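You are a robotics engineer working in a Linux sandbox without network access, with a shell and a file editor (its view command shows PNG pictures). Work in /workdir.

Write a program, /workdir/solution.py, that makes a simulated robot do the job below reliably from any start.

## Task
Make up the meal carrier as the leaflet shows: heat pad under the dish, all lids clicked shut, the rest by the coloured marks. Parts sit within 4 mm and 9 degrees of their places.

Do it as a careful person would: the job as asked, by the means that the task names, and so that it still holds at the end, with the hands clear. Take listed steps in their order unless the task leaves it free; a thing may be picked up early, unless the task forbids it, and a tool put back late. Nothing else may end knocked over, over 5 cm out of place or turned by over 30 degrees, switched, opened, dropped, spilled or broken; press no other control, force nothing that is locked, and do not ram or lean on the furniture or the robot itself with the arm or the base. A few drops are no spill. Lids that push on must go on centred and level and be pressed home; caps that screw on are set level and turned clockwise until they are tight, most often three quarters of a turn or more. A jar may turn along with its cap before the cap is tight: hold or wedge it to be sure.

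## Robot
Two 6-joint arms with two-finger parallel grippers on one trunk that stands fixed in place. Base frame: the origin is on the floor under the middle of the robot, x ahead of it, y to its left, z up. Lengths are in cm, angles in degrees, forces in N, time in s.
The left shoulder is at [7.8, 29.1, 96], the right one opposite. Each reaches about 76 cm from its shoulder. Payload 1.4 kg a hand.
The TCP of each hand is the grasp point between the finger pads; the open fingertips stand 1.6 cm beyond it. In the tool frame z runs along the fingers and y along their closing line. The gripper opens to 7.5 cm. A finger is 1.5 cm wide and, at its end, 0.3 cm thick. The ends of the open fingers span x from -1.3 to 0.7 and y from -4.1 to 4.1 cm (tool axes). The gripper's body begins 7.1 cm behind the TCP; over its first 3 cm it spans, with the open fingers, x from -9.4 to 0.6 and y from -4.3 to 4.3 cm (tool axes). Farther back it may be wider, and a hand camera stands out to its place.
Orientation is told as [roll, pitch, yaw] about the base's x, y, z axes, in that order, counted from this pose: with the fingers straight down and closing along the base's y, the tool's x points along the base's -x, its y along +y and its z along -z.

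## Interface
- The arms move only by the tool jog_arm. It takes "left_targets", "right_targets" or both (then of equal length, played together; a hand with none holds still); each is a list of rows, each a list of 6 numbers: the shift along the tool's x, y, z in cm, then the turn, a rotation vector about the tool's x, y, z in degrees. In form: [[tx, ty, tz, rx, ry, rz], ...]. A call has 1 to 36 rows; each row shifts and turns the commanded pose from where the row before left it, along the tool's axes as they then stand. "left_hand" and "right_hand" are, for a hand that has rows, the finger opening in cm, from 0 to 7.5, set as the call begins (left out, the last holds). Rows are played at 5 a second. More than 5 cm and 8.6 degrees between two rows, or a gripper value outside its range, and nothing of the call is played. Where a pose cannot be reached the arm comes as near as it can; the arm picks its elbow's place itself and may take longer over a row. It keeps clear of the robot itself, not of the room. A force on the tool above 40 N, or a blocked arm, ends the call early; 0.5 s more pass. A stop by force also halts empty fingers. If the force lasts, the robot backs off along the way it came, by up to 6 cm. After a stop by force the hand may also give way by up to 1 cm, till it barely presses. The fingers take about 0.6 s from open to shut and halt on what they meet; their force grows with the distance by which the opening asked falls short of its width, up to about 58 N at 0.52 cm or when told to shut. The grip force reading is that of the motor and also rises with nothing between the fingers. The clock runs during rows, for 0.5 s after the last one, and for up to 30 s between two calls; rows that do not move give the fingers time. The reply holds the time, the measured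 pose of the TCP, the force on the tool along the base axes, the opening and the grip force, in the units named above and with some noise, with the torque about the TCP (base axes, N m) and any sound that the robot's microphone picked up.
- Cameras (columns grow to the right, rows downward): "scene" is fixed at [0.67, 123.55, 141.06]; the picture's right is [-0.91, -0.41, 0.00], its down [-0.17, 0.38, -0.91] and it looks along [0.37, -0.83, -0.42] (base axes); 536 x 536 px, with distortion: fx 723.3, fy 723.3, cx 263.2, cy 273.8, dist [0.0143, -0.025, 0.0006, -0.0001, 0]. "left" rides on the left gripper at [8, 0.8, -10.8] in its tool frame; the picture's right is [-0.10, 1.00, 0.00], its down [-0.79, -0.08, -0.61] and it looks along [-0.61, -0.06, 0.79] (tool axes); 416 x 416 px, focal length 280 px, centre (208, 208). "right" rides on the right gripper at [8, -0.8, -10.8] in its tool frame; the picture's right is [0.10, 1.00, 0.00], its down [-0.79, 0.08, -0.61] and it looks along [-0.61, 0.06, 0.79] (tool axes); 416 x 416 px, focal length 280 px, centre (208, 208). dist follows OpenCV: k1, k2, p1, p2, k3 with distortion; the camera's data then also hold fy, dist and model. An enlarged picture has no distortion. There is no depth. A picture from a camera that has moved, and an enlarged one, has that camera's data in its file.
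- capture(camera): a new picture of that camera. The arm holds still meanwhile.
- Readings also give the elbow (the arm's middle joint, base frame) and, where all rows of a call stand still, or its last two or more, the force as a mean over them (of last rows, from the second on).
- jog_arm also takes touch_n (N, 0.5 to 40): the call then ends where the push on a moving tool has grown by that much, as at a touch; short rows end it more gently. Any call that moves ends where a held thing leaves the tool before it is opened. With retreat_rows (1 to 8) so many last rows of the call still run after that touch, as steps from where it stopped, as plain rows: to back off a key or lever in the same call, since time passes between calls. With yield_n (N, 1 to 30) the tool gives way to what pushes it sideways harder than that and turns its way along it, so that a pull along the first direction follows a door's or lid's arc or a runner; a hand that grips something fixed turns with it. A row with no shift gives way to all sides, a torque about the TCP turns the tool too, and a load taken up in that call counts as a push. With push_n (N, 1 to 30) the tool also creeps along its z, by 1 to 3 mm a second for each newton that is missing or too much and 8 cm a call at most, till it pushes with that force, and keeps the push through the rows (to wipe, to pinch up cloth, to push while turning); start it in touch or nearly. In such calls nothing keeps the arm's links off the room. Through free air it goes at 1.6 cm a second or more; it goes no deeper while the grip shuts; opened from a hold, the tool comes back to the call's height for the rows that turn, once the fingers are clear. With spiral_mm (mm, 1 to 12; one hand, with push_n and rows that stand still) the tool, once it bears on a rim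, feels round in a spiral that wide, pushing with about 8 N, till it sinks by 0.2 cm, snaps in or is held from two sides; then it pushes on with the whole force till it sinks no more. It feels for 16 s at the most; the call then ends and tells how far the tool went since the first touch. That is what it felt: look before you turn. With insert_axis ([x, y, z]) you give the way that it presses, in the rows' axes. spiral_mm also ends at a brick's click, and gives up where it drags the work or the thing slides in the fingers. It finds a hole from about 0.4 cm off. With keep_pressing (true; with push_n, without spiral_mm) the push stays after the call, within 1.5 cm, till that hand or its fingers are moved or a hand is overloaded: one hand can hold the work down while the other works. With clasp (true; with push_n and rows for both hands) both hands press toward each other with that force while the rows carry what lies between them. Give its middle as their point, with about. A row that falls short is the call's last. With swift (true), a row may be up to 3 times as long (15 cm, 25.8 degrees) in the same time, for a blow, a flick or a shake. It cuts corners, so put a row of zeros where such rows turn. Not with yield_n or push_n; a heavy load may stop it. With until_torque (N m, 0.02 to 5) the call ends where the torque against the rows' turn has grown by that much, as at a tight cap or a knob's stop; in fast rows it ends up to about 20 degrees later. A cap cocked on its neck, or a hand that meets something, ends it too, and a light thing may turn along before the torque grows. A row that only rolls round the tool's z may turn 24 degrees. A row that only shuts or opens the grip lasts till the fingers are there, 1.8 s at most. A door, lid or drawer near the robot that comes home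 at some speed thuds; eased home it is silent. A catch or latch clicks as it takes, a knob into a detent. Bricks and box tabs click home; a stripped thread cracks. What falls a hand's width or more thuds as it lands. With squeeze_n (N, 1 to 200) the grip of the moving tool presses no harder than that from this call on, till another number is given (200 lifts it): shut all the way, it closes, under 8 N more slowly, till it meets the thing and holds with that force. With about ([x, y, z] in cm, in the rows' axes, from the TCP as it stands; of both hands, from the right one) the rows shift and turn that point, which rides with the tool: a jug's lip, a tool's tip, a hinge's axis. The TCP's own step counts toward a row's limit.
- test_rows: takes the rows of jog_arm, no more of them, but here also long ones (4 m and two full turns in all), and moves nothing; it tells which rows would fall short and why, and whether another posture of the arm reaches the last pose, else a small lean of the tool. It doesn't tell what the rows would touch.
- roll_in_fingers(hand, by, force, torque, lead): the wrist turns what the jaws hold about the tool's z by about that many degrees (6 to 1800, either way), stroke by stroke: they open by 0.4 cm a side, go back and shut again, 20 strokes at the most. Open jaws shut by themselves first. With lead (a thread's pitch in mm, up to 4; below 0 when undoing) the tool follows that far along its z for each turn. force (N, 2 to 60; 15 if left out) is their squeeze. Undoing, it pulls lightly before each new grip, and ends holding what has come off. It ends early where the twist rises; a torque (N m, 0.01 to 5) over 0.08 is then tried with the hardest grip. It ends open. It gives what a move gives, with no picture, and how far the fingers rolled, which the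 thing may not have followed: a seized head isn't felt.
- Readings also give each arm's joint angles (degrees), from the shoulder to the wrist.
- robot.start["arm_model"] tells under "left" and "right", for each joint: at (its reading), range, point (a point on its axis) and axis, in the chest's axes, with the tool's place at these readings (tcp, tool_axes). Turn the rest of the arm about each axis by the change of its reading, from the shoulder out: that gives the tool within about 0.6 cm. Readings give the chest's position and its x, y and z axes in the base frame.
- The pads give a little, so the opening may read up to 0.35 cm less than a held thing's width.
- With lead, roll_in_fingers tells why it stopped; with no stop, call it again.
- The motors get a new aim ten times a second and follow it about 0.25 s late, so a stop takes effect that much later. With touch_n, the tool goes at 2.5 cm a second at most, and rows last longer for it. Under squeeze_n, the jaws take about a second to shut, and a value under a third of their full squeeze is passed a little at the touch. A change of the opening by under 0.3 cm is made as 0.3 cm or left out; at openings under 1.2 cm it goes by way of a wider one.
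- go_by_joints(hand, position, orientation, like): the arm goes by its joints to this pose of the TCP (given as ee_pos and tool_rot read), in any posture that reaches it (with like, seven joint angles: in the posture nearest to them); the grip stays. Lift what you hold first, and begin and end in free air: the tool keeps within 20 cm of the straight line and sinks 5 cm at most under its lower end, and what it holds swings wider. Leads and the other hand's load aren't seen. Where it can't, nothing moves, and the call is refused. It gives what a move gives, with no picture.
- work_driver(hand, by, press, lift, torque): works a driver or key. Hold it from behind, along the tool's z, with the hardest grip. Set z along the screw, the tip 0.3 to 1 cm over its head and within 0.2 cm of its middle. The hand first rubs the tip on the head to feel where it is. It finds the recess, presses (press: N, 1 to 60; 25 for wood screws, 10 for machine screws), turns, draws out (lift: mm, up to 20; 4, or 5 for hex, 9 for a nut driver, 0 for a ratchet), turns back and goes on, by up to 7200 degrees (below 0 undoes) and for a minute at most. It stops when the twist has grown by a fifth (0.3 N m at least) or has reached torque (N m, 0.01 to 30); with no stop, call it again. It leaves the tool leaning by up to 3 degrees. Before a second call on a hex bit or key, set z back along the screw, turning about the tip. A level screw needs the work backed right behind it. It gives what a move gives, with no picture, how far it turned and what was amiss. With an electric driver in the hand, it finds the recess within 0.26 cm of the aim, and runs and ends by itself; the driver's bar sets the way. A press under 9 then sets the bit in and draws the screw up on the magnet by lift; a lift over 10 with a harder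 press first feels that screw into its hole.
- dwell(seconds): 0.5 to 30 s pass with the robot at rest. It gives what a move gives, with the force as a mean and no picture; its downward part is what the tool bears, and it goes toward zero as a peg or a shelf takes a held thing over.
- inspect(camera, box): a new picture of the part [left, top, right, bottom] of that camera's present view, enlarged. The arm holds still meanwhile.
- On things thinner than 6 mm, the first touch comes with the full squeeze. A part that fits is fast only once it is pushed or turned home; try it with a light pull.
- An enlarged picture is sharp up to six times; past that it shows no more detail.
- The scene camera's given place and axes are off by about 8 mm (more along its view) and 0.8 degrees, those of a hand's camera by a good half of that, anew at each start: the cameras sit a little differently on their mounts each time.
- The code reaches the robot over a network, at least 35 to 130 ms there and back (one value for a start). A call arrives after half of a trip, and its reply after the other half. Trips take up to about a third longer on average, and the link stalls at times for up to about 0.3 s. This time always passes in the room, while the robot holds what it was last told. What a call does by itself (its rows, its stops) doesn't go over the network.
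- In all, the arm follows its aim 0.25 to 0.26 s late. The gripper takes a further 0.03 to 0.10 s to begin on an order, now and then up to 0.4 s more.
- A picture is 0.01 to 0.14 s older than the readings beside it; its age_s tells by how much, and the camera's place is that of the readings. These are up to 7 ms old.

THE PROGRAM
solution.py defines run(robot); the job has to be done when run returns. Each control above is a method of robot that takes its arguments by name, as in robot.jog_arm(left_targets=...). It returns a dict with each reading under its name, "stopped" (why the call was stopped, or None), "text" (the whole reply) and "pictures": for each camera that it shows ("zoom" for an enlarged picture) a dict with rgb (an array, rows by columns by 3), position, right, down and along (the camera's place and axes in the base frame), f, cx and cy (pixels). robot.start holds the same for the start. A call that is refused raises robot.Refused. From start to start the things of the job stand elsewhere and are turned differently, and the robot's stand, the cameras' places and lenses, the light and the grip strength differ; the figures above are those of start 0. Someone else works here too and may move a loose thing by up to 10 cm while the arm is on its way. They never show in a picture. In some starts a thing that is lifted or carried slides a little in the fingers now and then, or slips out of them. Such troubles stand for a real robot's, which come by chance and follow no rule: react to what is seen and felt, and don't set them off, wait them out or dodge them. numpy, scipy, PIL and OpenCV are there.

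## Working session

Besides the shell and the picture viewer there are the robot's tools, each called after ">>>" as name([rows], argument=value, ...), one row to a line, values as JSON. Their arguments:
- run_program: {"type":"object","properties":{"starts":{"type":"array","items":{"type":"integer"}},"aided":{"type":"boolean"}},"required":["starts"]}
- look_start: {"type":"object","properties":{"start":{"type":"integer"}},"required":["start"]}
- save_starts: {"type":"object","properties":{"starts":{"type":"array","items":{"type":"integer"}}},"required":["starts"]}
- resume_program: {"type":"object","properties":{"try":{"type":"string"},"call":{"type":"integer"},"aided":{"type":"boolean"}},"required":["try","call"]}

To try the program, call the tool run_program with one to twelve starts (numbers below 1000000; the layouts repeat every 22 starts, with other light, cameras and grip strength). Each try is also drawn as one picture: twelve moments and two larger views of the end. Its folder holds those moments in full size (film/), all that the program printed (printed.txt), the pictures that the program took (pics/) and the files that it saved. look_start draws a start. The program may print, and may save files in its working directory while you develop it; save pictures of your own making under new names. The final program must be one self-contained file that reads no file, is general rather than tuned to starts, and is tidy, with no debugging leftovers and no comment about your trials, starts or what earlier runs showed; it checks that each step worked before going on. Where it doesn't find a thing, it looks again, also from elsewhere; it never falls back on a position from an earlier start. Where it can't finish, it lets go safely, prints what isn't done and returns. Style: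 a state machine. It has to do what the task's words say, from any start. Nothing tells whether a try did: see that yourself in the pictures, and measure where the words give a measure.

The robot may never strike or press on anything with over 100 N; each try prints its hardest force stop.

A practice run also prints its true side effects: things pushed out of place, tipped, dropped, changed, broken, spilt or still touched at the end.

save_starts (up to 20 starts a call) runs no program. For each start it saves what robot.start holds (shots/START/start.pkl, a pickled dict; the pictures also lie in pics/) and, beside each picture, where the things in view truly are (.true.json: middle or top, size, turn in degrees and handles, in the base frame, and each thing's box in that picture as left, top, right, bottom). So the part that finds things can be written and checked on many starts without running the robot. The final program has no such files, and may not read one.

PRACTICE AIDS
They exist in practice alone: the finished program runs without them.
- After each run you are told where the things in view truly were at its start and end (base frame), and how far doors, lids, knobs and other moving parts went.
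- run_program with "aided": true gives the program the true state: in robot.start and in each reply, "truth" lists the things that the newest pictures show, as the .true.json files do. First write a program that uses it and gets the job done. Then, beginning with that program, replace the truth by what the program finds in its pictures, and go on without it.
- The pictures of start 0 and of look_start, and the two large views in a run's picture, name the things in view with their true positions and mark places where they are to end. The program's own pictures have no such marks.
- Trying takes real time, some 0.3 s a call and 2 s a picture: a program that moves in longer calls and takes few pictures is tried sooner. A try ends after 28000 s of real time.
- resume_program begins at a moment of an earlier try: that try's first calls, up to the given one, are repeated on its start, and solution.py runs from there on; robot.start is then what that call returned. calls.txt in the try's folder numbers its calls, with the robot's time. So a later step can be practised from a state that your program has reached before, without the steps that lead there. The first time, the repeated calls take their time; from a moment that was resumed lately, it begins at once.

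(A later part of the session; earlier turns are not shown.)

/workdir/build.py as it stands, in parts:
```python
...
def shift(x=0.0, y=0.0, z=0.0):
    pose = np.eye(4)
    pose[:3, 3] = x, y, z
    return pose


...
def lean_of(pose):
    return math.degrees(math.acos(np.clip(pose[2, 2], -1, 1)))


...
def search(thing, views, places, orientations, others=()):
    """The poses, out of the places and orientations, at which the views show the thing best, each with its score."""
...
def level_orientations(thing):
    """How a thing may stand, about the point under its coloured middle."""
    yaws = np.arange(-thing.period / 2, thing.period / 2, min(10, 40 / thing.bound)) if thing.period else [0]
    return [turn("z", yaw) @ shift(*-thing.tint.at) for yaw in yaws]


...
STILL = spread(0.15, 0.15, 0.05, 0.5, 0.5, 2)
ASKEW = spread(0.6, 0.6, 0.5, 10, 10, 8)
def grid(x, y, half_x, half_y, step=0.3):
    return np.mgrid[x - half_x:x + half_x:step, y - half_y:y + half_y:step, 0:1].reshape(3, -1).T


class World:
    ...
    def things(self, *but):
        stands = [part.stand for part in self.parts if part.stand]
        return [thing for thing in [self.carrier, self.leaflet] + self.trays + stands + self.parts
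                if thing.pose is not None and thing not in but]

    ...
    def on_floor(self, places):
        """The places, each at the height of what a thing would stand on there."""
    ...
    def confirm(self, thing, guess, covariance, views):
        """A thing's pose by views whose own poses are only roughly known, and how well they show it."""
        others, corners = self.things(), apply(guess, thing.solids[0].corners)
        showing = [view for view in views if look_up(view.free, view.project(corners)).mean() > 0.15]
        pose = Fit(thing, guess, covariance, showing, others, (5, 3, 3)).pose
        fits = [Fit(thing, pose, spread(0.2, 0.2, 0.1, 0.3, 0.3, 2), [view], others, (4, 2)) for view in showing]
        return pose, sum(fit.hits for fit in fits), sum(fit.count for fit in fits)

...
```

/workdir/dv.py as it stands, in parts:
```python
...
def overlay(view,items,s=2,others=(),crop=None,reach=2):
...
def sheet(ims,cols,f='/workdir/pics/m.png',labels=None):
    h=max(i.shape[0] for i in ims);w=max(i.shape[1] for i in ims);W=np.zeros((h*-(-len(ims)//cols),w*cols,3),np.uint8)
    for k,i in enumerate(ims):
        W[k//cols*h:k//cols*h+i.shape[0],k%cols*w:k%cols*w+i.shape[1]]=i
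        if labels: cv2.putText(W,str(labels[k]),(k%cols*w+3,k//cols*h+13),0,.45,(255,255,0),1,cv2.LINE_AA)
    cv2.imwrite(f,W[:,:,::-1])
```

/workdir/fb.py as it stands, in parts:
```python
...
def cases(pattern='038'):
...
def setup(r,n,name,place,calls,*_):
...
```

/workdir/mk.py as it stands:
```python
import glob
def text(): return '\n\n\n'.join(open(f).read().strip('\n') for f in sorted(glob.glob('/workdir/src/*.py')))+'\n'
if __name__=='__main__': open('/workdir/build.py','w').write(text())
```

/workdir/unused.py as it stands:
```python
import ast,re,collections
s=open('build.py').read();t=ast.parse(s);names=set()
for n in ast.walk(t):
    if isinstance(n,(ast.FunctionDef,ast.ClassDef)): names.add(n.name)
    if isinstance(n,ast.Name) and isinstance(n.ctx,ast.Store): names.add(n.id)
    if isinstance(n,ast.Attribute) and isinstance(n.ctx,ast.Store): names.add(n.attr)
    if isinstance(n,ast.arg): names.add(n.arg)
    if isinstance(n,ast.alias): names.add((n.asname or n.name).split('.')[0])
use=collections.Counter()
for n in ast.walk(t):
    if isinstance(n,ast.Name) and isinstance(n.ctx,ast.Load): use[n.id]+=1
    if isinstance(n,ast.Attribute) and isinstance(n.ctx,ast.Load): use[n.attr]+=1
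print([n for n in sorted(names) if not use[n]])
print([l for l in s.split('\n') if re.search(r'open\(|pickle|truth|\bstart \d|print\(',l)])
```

View /workdir/pics/m.png

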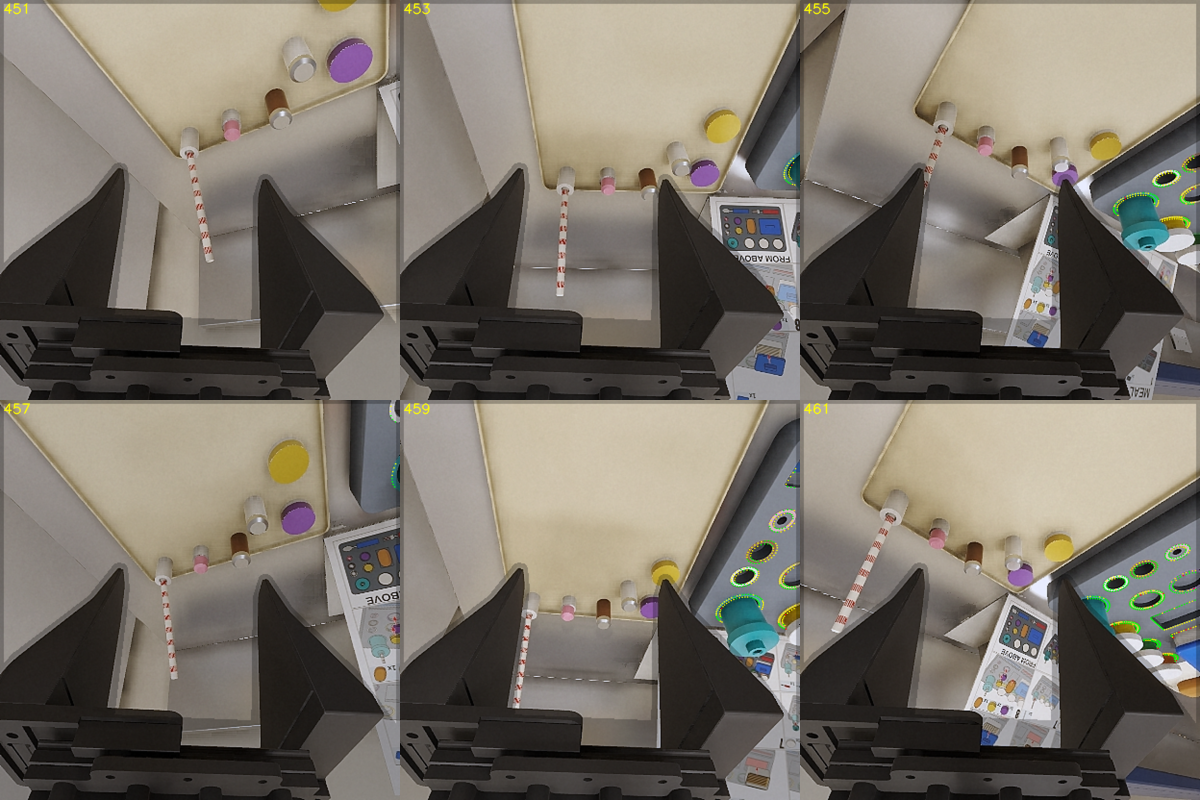

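```bash
cd /workdir && cat src/c_vision.py && grep -n -i -A22 "class Straw" src/b_shapes.py && cat pm.py | head -80
```

```text
# ---------------------------------------------------------------- seeing

def chroma(rgb):
    """Two numbers for a colour that do not change with the shading."""
    log = np.log(np.asarray(rgb, np.float32) + 12)
    return np.stack([(log[..., 0] - log[..., 1]) * 0.707, (log[..., 0] + log[..., 1] - 2 * log[..., 2]) * 0.408], -1)


def look_up(image, pixels):
    flat = np.asarray(pixels, np.float32).reshape(-1, 2)
    padded = np.zeros((-(-len(flat) // 512) * 512 or 512, 2), np.float32)
    padded[:len(flat)] = flat
    values = cv2.remap(image, padded.reshape(-1, 512, 2), None, cv2.INTER_LINEAR)
    return values.reshape(len(padded), -1)[:len(flat)].reshape(pixels.shape[:-1] + image.shape[2:])


class View:
    """A picture with its camera's pose; `free` is 1 where the robot's own hand is not in the way."""

    def __init__(self, picture, pose, balance):
        self.rgb = picture["rgb"].astype(np.float32) * np.float32(balance)
        self.pose, self.focal = pose, picture["f"]
        self.centre = np.array([picture["cx"], picture["cy"]]) - 0.5
        self.free = np.zeros(self.rgb.shape[:2], np.float32)
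        self.free[4:-4, 4:-4] = 1
        self.chroma = chroma(cv2.GaussianBlur(self.rgb, (0, 0), 0.8))

    @cached_property
    def grain(self):
        """Near an edge, the unit vector at twice the angle of its normal; elsewhere about zero."""
        log = np.log(self.rgb + 25)
        fine, wide = cv2.GaussianBlur(log, (0, 0), 0.9), cv2.GaussianBlur(log, (0, 0), 3)
        dx, dy = (cv2.Sobel(fine - 0.7 * wide, cv2.CV_32F, *order) / 8 for order in ((1, 0), (0, 1)))
        xx, yy, xy = (np.sum(product, axis=2) for product in (dx * dx, dy * dy, dx * dy))
        grain = np.dstack([xx - yy, 2 * xy]) / (xx + yy + 0.0008)[..., None]
        return cv2.GaussianBlur(grain, (0, 0), 1.6)

    def likeness(self, colour):
        """How well each pixel has the colour, from 0 to 1."""
        hue = chroma(colour)
        size = np.linalg.norm(hue)
        if size < 0.1:
            bright = np.clip(self.rgb.mean(axis=2) / 40 - 1.8, 0, 1)
            return bright * np.exp(-0.5 * np.sum((self.chroma - hue) ** 2, axis=2) / 0.08 ** 2)
        along, across = self.chroma @ hue / size ** 2, self.chroma @ (hue[::-1] * np.float32([-1, 1])) / size ** 2
        angle = np.arctan2(across, along) / (0.14 + 0.045 / size)
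        return np.clip(3.3 * along - 1.2, 0, 1) * np.clip(5 - 2 * along, 0, 1) * np.exp(-0.5 * angle ** 2)

    def specks(self):
        """How clearly each pixel is at a small patch that is redder than all round it, from 0 to 1."""
        excess = cv2.morphologyEx(cv2.GaussianBlur(self.chroma[..., 0], (0, 0), 1), cv2.MORPH_TOPHAT, np.ones((15, 15)))
        return np.clip(cv2.dilate(excess, np.ones((3, 3))) * 14 - 0.4, 0, 1)

    def project(self, points):
        local = (points - self.pose[:3, 3]) @ self.pose[:3, :3]
        return self.centre + self.focal * local[..., :2] / np.maximum(local[..., 2:], 0.5)

    def cover(self, corners, border=7):
        hull = cv2.convexHull(np.clip(self.project(corners), -3000, 3000).round().astype(np.int32))
        cv2.fillConvexPoly(self.free, hull, 0)
        cv2.polylines(self.free, [hull], True, 0, border)


class Edges:
    """Points on the edges that a view should show of a thing, in the thing's own frame."""

    def __init__(self, thing, pose, view, others=()):
        points, directions, changes, hues, owners = [], [], [], [], []

        def add(where, way, change, hue, owner):
            for column, value in zip((points, directions, changes, hues), (where, way, change, hue)):
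                column.append(np.broadcast_to(value, (len(where), np.shape(value)[-1])))
            owners.append(np.full(len(where), owner))

        for number, solid in enumerate(thing.solids):
            if solid.colour is not None:
                hull = cv2.convexHull(view.project(apply(pose, solid.corners)).astype(np.float32),
                                      clockwise=True, returnPoints=False).ravel()
                hue = chroma(solid.colour)
                add(*sample_loop(solid.corners[hull], 0.3), np.zeros(3), hue * (np.linalg.norm(hue) > 0.2), number)
        eye = view.pose[:3, 3]
        for line in thing.lines:
            facing = line.facing(apply(inverse(pose), eye))
            add(line.points[facing], line.directions[facing], line.change, np.zeros(2), -1)
        self.points, self.directions, self.changes, self.hues = map(np.vstack, (points, directions, changes, hues))
        owners = np.concatenate(owners)
        world = apply(pose, self.points)
        seen = look_up(view.free, view.project(world)) > 0.9
        for number, solid in enumerate(thing.solids):
            test = seen & (owners != number)
            seen[test] = ~solid.hides(self.points[test], apply(inverse(pose), eye), -0.03)
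        for other in (other for other in others if other is not thing):
            back = inverse(other.pose)
            for solid in other.solids if seen.any() else ():
                margin = 0.0 if solid.hollows else 0.12
                seen[seen] = ~solid.hides(apply(back, world[seen]), apply(back, eye), margin)
        self.share = seen.mean()
        self.points, self.directions = self.points[seen], self.directions[seen]
        self.changes, self.hues = self.changes[seen], self.hues[seen]

    def pixels(self, pose, view):
        """Where the points fall in the picture, and the outward normals there."""
        pixels = view.project(apply(pose, self.points))
        along = view.project(apply(pose, self.points + 0.01 * self.directions)) - pixels
        return pixels, along[:, ::-1] * [-1, 1] / (np.linalg.norm(along, axis=1, keepdims=True) + 1e-9)

    def measure(self, pose, view, reach):
        """For each point, how many pixels farther out the picture's edge lies, and whether there is one."""
        pixels, normals = self.pixels(pose, view)
        offsets = np.arange(-reach - 3, reach + 3.01, 0.5)
        probes = pixels[:, None] + offsets[:, None] * normals[:, None]
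        slope = gaussian_filter1d(look_up(view.rgb, probes), 1.3, axis=1, order=1, mode="nearest") * 2
        strength = np.linalg.norm(slope, axis=2) + 1e-6
        known = np.linalg.norm(self.changes, axis=1, keepdims=True)
        agreement = np.einsum("nsc,nc->ns", slope, self.changes / (known + 1e-9)) / strength
        weight = np.where(known > 0, np.clip(2.5 * agreement - 0.75, 0, 1), 1)
        tint = np.einsum("nsc,nc->ns", look_up(view.chroma, probes), self.hues)
        fall = (np.roll(tint, 4, axis=1) - np.roll(tint, -4, axis=1)) / (np.sum(self.hues ** 2, axis=1)[:, None] + 1e-9)
        weight = weight * np.where(self.hues.any(axis=1)[:, None], np.clip(0.1 + 3 * fall, 0.05, 1), 1)
        peak = (strength > np.roll(strength, 1, axis=1)) & (strength >= np.roll(strength, -1, axis=1))
        merit = peak * (np.abs(offsets) <= reach) * weight * strength ** 2 / (strength ** 2 + 80)
        merit *= look_up(view.free, probes) > 0.9
        best = np.argmax(merit * np.exp(-0.5 * (offsets / reach) ** 2), axis=1).clip(1, len(offsets) - 2)
        rows = np.arange(len(best))
        before, top, after = (strength[rows, best + k] for k in (-1, 0, 1))
        found = offsets[best] + 0.25 * np.clip((before - after) / np.minimum(before - 2 * top + after, -1e-6), -1, 1)
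        return found, merit[rows, best] > 0.1


def robust_step(rows, misses, prior, pull, reach):
    """The step that explains most of the misses, and its information matrix."""
    step = np.zeros(6)
    for scale in (0.5, 0.3, 0.2, 0.2):
        weight = 1 / (1 + ((misses - rows @ step) / (scale * reach)) ** 2) / 0.8 ** 2
        information = prior + rows.T @ (rows * weight[:, None])
        step = np.linalg.solve(information, rows.T @ (misses * weight) + pull)
    return step, information


class Fit:
    """Refines a thing's pose by its edges in some views, from a guess with the given covariance.

    Its quality is the share of the expected edge points that are there; for that, each view may be a hair off.
    """

    def __init__(self, thing, guess, covariance, views, others=(), reaches=(5, 3, 2, 2), start=None):
        prior = np.linalg.inv(covariance)
        self.pose = guess if start is None else start
        for number, reach in enumerate(reaches):
            if number % 2 == 0:
                edges = [Edges(thing, self.pose, view, others) for view in views]
            rows, misses = [np.zeros((0, 6))], [np.zeros(0)]
            for edge, view in zip(edges, views):
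                if len(edge.points):
                    found, good = edge.measure(self.pose, view, reach)
                    rows.append(self.gradient(edge, view)[good])
                    misses.append(found[good])
            step, information = robust_step(np.vstack(rows), np.concatenate(misses), prior,
                                            prior @ difference(guess, self.pose), reach)
            self.pose = nudged(self.pose, step)
        self.covariance = np.linalg.inv(information)
        self.count, self.hits = sum(len(edge.points) for edge in edges), 0
        for row, miss in zip(rows, misses):
            rest = miss - row @ step
            rest -= row @ robust_step(row, rest, np.linalg.inv(spread(0.03, 0.03, 0.03, 0.1, 0.1, 0.1)), 0, 3)[0]
            self.hits += int(np.sum(np.abs(rest) < 0.8))
        self.quality = self.hits / max(self.count, 20)

    def gradient(self, edge, view):
        world = apply(self.pose, edge.points)
        pixels, normals = edge.pixels(self.pose, view)
        depth = (world - view.pose[:3, 3]) @ view.pose[:3, 2]
        local = np.c_[normals * view.focal, -np.sum(normals * (pixels - view.centre), axis=1)] / depth[:, None]
        push = local @ view.pose[:3, :3].T
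        return np.c_[push, np.radians(np.cross(world - self.pose[:3, 3], push))]


def spread(*deviations):
    return np.diag(np.square(deviations))


def search_carrier(view, middle, heights):
    """The carrier's rough pose: the level place at which its coloured marks match the picture best."""
    cells = 3
    grid = np.mgrid[-36:36:1 / cells, -36:36:1 / cells].transpose(1, 2, 0) + middle
    marks = []
    for yaw in range(-30, 31, 3):
        mark = np.zeros((38 * cells, 44 * cells, 2), np.float32)
        for colour, at, _, inner, outer, _ in ROUND_POCKETS.values():
            x, y = (apply(turn("z", yaw), (*at, 0))[:2] + (19, 22)) * cells * 16
            radius = int((inner + outer) * cells * 8)
            cv2.circle(mark, (int(y), int(x)), radius, chroma(colour).tolist(), 1, cv2.LINE_8, 4)
        marks.append((yaw, cv2.GaussianBlur(mark, (0, 0), 0.8)))
    best = (-1, None)
    for height in heights:
        pixels = view.project(np.dstack([grid, np.full(grid.shape[:2], height)]))
        flat = look_up(view.chroma, pixels)
        flat = flat - cv2.GaussianBlur(flat, (0, 0), 2.5)
        flat *= (look_up(view.free, pixels) / (np.linalg.norm(flat, axis=2) + 0.12))[..., None]
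        for yaw, mark in marks:
            _, match, _, (column, row) = cv2.minMaxLoc(cv2.matchTemplate(flat, mark, cv2.TM_CCORR))
            if match > best[0]:
                best = (match, shift(*(grid[row, column] + (19, 22)), height) @ turn("z", yaw))
    return best[1]


class SideCamera:
    """The fixed camera. It looks across the hand cameras' line of sight, and so shows the depths that they can't."""

    def __init__(self, robot):
        self.robot, self.whole = robot, robot.start["pictures"]["scene"]
        self.pose, self.balance, self.usable = camera_pose(self.whole), np.ones(3), False

    def enlarge(self, place, size):
        """A new view that is `size` wide at the place."""
        local = apply(inverse(self.pose), place)
        room = min(self.whole["rgb"].shape[:2]) - 1
        side = min(int(self.whole["f"] * size / local[2]), room)
        middle = self.whole["f"] * local[:2] / local[2] + (self.whole["cx"], self.whole["cy"])
        corner = np.clip(middle - side / 2, 0, room - side).astype(int)
        reply = self.robot.inspect(camera="scene", box=np.r_[corner, corner + side].tolist())
        return View(reply["pictures"]["zoom"], self.pose, self.balance)


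def search(thing, views, places, orientations, others=()):
    """The poses, out of the places and orientations, at which the views show the thing best, each with its score."""
    masks = []
    for view in views:
        masked = copy.copy(view)
        masked.free = view.free.copy()
        for other in others:
            for solid in other.solids:
                if solid.colour is not None:
                    masked.cover(apply(other.pose, solid.corners), 1)
        masks.append(masked.free)
    tinted = bool(thing.colours)
    maps = [np.dstack([(thing.shows(view) if tinted else 1) * mask, mask, view.grain * mask[..., None]])
            for view, mask in zip(views, masks)]

    def colour_score(spots, points):
        sums = sum(look_up(layers[..., :2], view.project(spots[:, None] + points)).mean(axis=1)
                   for view, layers in zip(views, maps))
        return sums[:, 0] / (sums[:, 1] + 0.15)

    def edge_score(spots, orientation):
        sums, count, pose = np.zeros((len(spots), 2)), 1, shift(*spots.mean(axis=0)) @ orientation
        for view, layers in zip(views, maps):
            edges = Edges(thing, pose, view)
            if len(edges.points):
                points, normals = apply(orientation, edges.points)[::2], edges.pixels(pose, view)[1][::2]
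                doubled = np.c_[normals[:, 0] ** 2 - normals[:, 1] ** 2, 2 * normals[:, 0] * normals[:, 1]]
                values = look_up(layers, view.project(spots[:, None] + points))
                sums += np.c_[np.einsum("snc,nc->s", values[..., 2:], doubled), values[..., 1].sum(axis=1)]
                count = max(count, len(points) / edges.share)
        return np.maximum(sums[:, 0], 0) / (sums[:, 1] + 0.4 * count)

    if tinted:
        places = places[colour_score(places, apply(orientations[0], thing.tint.middle[None])) > 0.3]
    found = []
    for orientation in orientations:
        colours = colour_score(places, apply(orientation, thing.spots)) if tinted else np.ones(len(places))
        spots, colours = places[colours > 0.35], colours[colours > 0.35]
        _, blocks = np.unique(np.floor(spots / (7, 7, 1)), axis=0, return_inverse=True)
        for number in np.unique(blocks):
            inside = spots[blocks == number]
            scores = colours[blocks == number] * edge_score(inside, orientation)
            found.append((scores.max(), shift(*inside[scores.argmax()]) @ orientation))
    return sorted(found, key=lambda item: -item[0])


def level_orientations(thing):
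    """How a thing may stand, about the point under its coloured middle."""
    yaws = np.arange(-thing.period / 2, thing.period / 2, min(10, 40 / thing.bound)) if thing.period else [0]
    return [turn("z", yaw) @ shift(*-thing.tint.at) for yaw in yaws]


def leaning_orientations(part, leans):
    """How a part may lean by these angles, about its coloured middle."""
    if part.period:
        ways = [turn("z", yaw) @ turn("z", side) @ turn("y", lean) @ turn("z", -side) for lean in leans
                for side in range(0, 360 if lean else 1, 90) for yaw in range(0, part.period, 10)]
    else:
        ways = [turn("z", side) @ turn("y", lean) for lean in leans for side in
                np.arange(0, 360, min(20, 110 / part.height) / max(math.sin(math.radians(lean)), 0.01))]
    return [way @ shift(*-part.tint.middle) for way in ways]


def locate(thing, guess, covariance, views, others):
    """The fit from the guess or, if that is poor, the best one within three deviations of it."""
    best = Fit(thing, guess, covariance, views, others)
    if best.quality > 0.8:
        return best
    variances, ways = np.linalg.eigh(covariance[:3, :3])
    steps = [0.2 * np.arange(-count, count + 1) for count in (15 * np.sqrt(variances)).round()]
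    places = guess[:3, 3] + np.stack(np.meshgrid(*steps), -1).reshape(-1, 3) @ ways.T
    orientations = [shift(*-guess[:3, 3]) @ guess]
    variances, ways = np.linalg.eigh(covariance[3:, 3:])
    for variance, way in zip(variances, ways.T):
        if variance > 15 and (thing.period or abs(way @ guess[:3, 2]) < 0.7):
            orientations += [nudged(orientations[0], np.r_[0, 0, 0, share * math.sqrt(variance) * way])
                             for share in (-2.4, -1.6, -0.8, 0.8, 1.6, 2.4)]
    for _, start in search(thing, views, places, orientations)[:4]:
        fit = Fit(thing, guess, covariance, views, others, start=start)
        best = fit if fit.hits > 1.05 * best.hits else best
    return best
198:class Straw(Part):
199-    """A white tube that is known by its printed bands."""
200-
201-    def __init__(self):
202-        middles = 1.1 + 1.6 * np.arange(8)
203-        bands = [ring(0.4, middle + side, (0, 0), *colours) for middle in middles
204-                 for side, colours in ((-0.35, (RED, WHITE)), (0.35, (WHITE, RED)))]
205-        super().__init__("straw", [disc(WHITE, 0.4, 0, 13.5)], bands, [Hold(0.8, 10.2)], 8,
206-                         tint=disc(RED, 0.4, 7.15, 7.85))
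207-        self.spots, self.least_merit = np.outer(middles, (0, 0, 1)), 0.01
208-        self.aliases = [shift(z=1.6 * number) for number in range(-2, 3)]
209-
210-    def shows(self, view):
211-        return view.specks()
212-
213-
214-GREY, DARK, WHITE = (118, 121, 130), (45, 46, 50), (215, 208, 199)
215-ORANGE, GREEN, YELLOW, TEAL = (200, 112, 42), (58, 135, 72), (195, 162, 42), (56, 135, 140)
216-GOLD, PURPLE, BROWN, PINK = (205, 178, 65), (132, 85, 155), (95, 60, 38), (205, 146, 157)
217-RED, BLUE, CRUST, PASTA = (185, 55, 50), (45, 88, 170), (165, 112, 55), (170, 132, 50)
218-
219-# Round pockets: colour of the mark, place, radius of the hole, radii of the mark, depth.
220-ROUND_POCKETS = {
from dev import *
def load(run):
    run=glob.glob(f'/workdir/runs/{run}*')[0];F,L=pickle.load(open(run+'/log.pkl','rb'));return run,F,L
def things():
    C=make_carrier();T={p.name:p for p in make_parts(C)};T['carrier']=C;T['tray']=make_tray();T['leaflet']=make_leaflet();T['holder']=T['peg'].stand;return T
def view(run,f):
    p=pickle.load(open(f"{run}/v{f['call']}.pkl",'rb'));p['rgb']=cv2.imdecode(p['rgb'],1);v=View(p,f['view'],f['balance'])
    v.free=np.unpackbits(f['free'])[:v.free.size].reshape(v.free.shape).astype(np.float32);return v
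def others(f,T):
    o=[]
    for n,p in f['others']: t=copy.copy(T[n]);t.pose=p;o.append(t)
    return o
if __name__=='__main__':
    T=things();ims=[];lab=[];size=int(os.environ.get('S',500))
    for a in sys.argv[1:]:
        if '_' in a: run,F,L=load(a);continue
        c,_,n=a.partition(':');fs=[f for f in F if f['call']==int(c)]
        if n:
            f=[f for f in fs if f['name'].startswith(n)][-1];ims.append(overlay(view(run,f),[(T[f['name']],f['pose'])],4,others(f,T),size))
        else:
            v=view(run,fs[-1]);last={f['name']:f for f in fs}
            ims.append(cv2.resize(overlay(v,[(T[n],np.eye(4) if n=='carrier' else f['pose']) for n,f in last.items()],2,[o for o in others(fs[-1],T) if o.name not in last]),(size,size),interpolation=cv2.INTER_AREA))
        lab.append(a)
    sheet(ims,int(os.environ.get('C',3)),labels=lab)
```

```bash
cd /workdir && cat > q18.py <<'E'
from fb import *
C=cases('043')
W,p,views=setup(*C[41])
st=p.stand
ims=[]
for v in views[:2]:
    ims.append(overlay(v,[(p,st.pose),(st,st.pose)],4,[],600))
found=search(p,views,np.vstack([W.on_floor(grid(*p.last_place,13,13)),st.pose[:3,3]]),level_orientations(p),W.things())
print([(round(s,3),g[:3,3].round(2)) for s,g in found[:5]])
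for z in np.arange(0,4,0.4):
  for cov in (STILL,ASKEW):
    pose,h,c=W.confirm(p,shift(z=z)@st.pose,cov,views);print(round(z,1),pose[:3,3].round(2),round(lean_of(pose),1),h,c)
sheet(ims,2)
E
python3 q18.py; grep -i straw runs/043_start87/*.txt | grep -v log.txt | head; ls runs/043_start87 | grep -v pkl
```

```text
[(np.float64(0.035), array([ 14.8 , -41.75,  -3.2 ])), (np.float64(0.019), array([ 13.9 , -42.05,  -3.2 ])), (np.float64(0.019), array([ 13.9 , -41.75,  -3.2 ])), (np.float64(0.015), array([ 14.8 , -42.05,  -3.2 ]))]
0.0 [ 13.52 -41.9   -3.16] 1.7 179 613
0.0 [ 13.5  -41.81  -3.38] 3.5 206 600
0.4 [ 13.51 -41.9   -2.79] 1.1 190 627
0.4 [ 13.01 -41.77  -3.15] 8.3 208 589
0.8 [ 13.48 -41.88  -2.45] 1.6 187 659
0.8 [ 13.01 -41.77  -2.93] 8.3 243 593
1.2 [ 13.5  -42.01  -2.  ] 0.3 175 710
1.2 [ 13.63 -41.95  -2.38] 1.5 181 643
1.6 [ 13.62 -41.98  -1.59] 0.5 198 709
1.6 [ 13.87 -41.98  -1.75] 2.0 194 695
2.0 [ 13.51 -41.95  -1.16] 1.1 205 703
2.0 [ 13.38 -41.85  -1.56] 6.3 233 668
2.4 [ 13.5  -41.93  -0.86] 1.3 204 740
2.4 [ 13.42 -41.84  -1.43] 6.9 242 665
2.8 [ 13.53 -42.02  -0.4 ] 1.0 202 792
2.8 [ 13.7  -41.98  -0.68] 0.5 184 737
3.2 [ 13.64 -42.    -0.03] 1.0 217 786
3.2 [ 13.75 -41.99  -0.1 ] 1.7 210 769
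3.6 [ 13.57 -41.94   0.4 ] 1.1 232 794
3.6 [ 13.67 -41.93   0.17] 2.6 256 754
runs/043_start87/printed.txt:END 878 1985.2 2709 tries 11112221211111132221 not done 0 ['SKIPPED the straw was not found']
calls.txt
film
film.png
log.txt
pics
printed.txt
solution.py
```

View /workdir/pics/m.png

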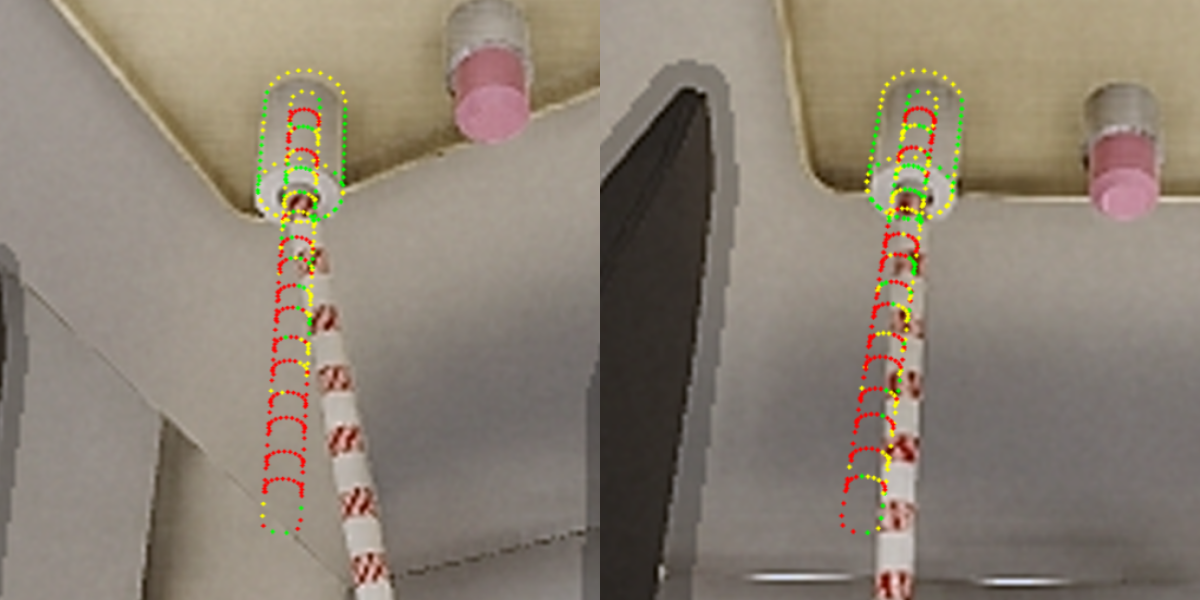

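```bash
cd /workdir && python3 mk.py && cp build.py solution.py && python3 unused.py; awk 'length>120' build.py | wc -l; wc -l solution.py; grep -n -i -E "open\(|pickle|truth|start [0-9]|debug|todo" solution.py; cp -r src src_v8; cp build.py final_044.py
```

```text
['_']
['        print("Stopped: %s." % trouble)', '    print("Not done: %s." % ", ".join(left) if left else "The carrier is made up.")']
0
1981 solution.py
```

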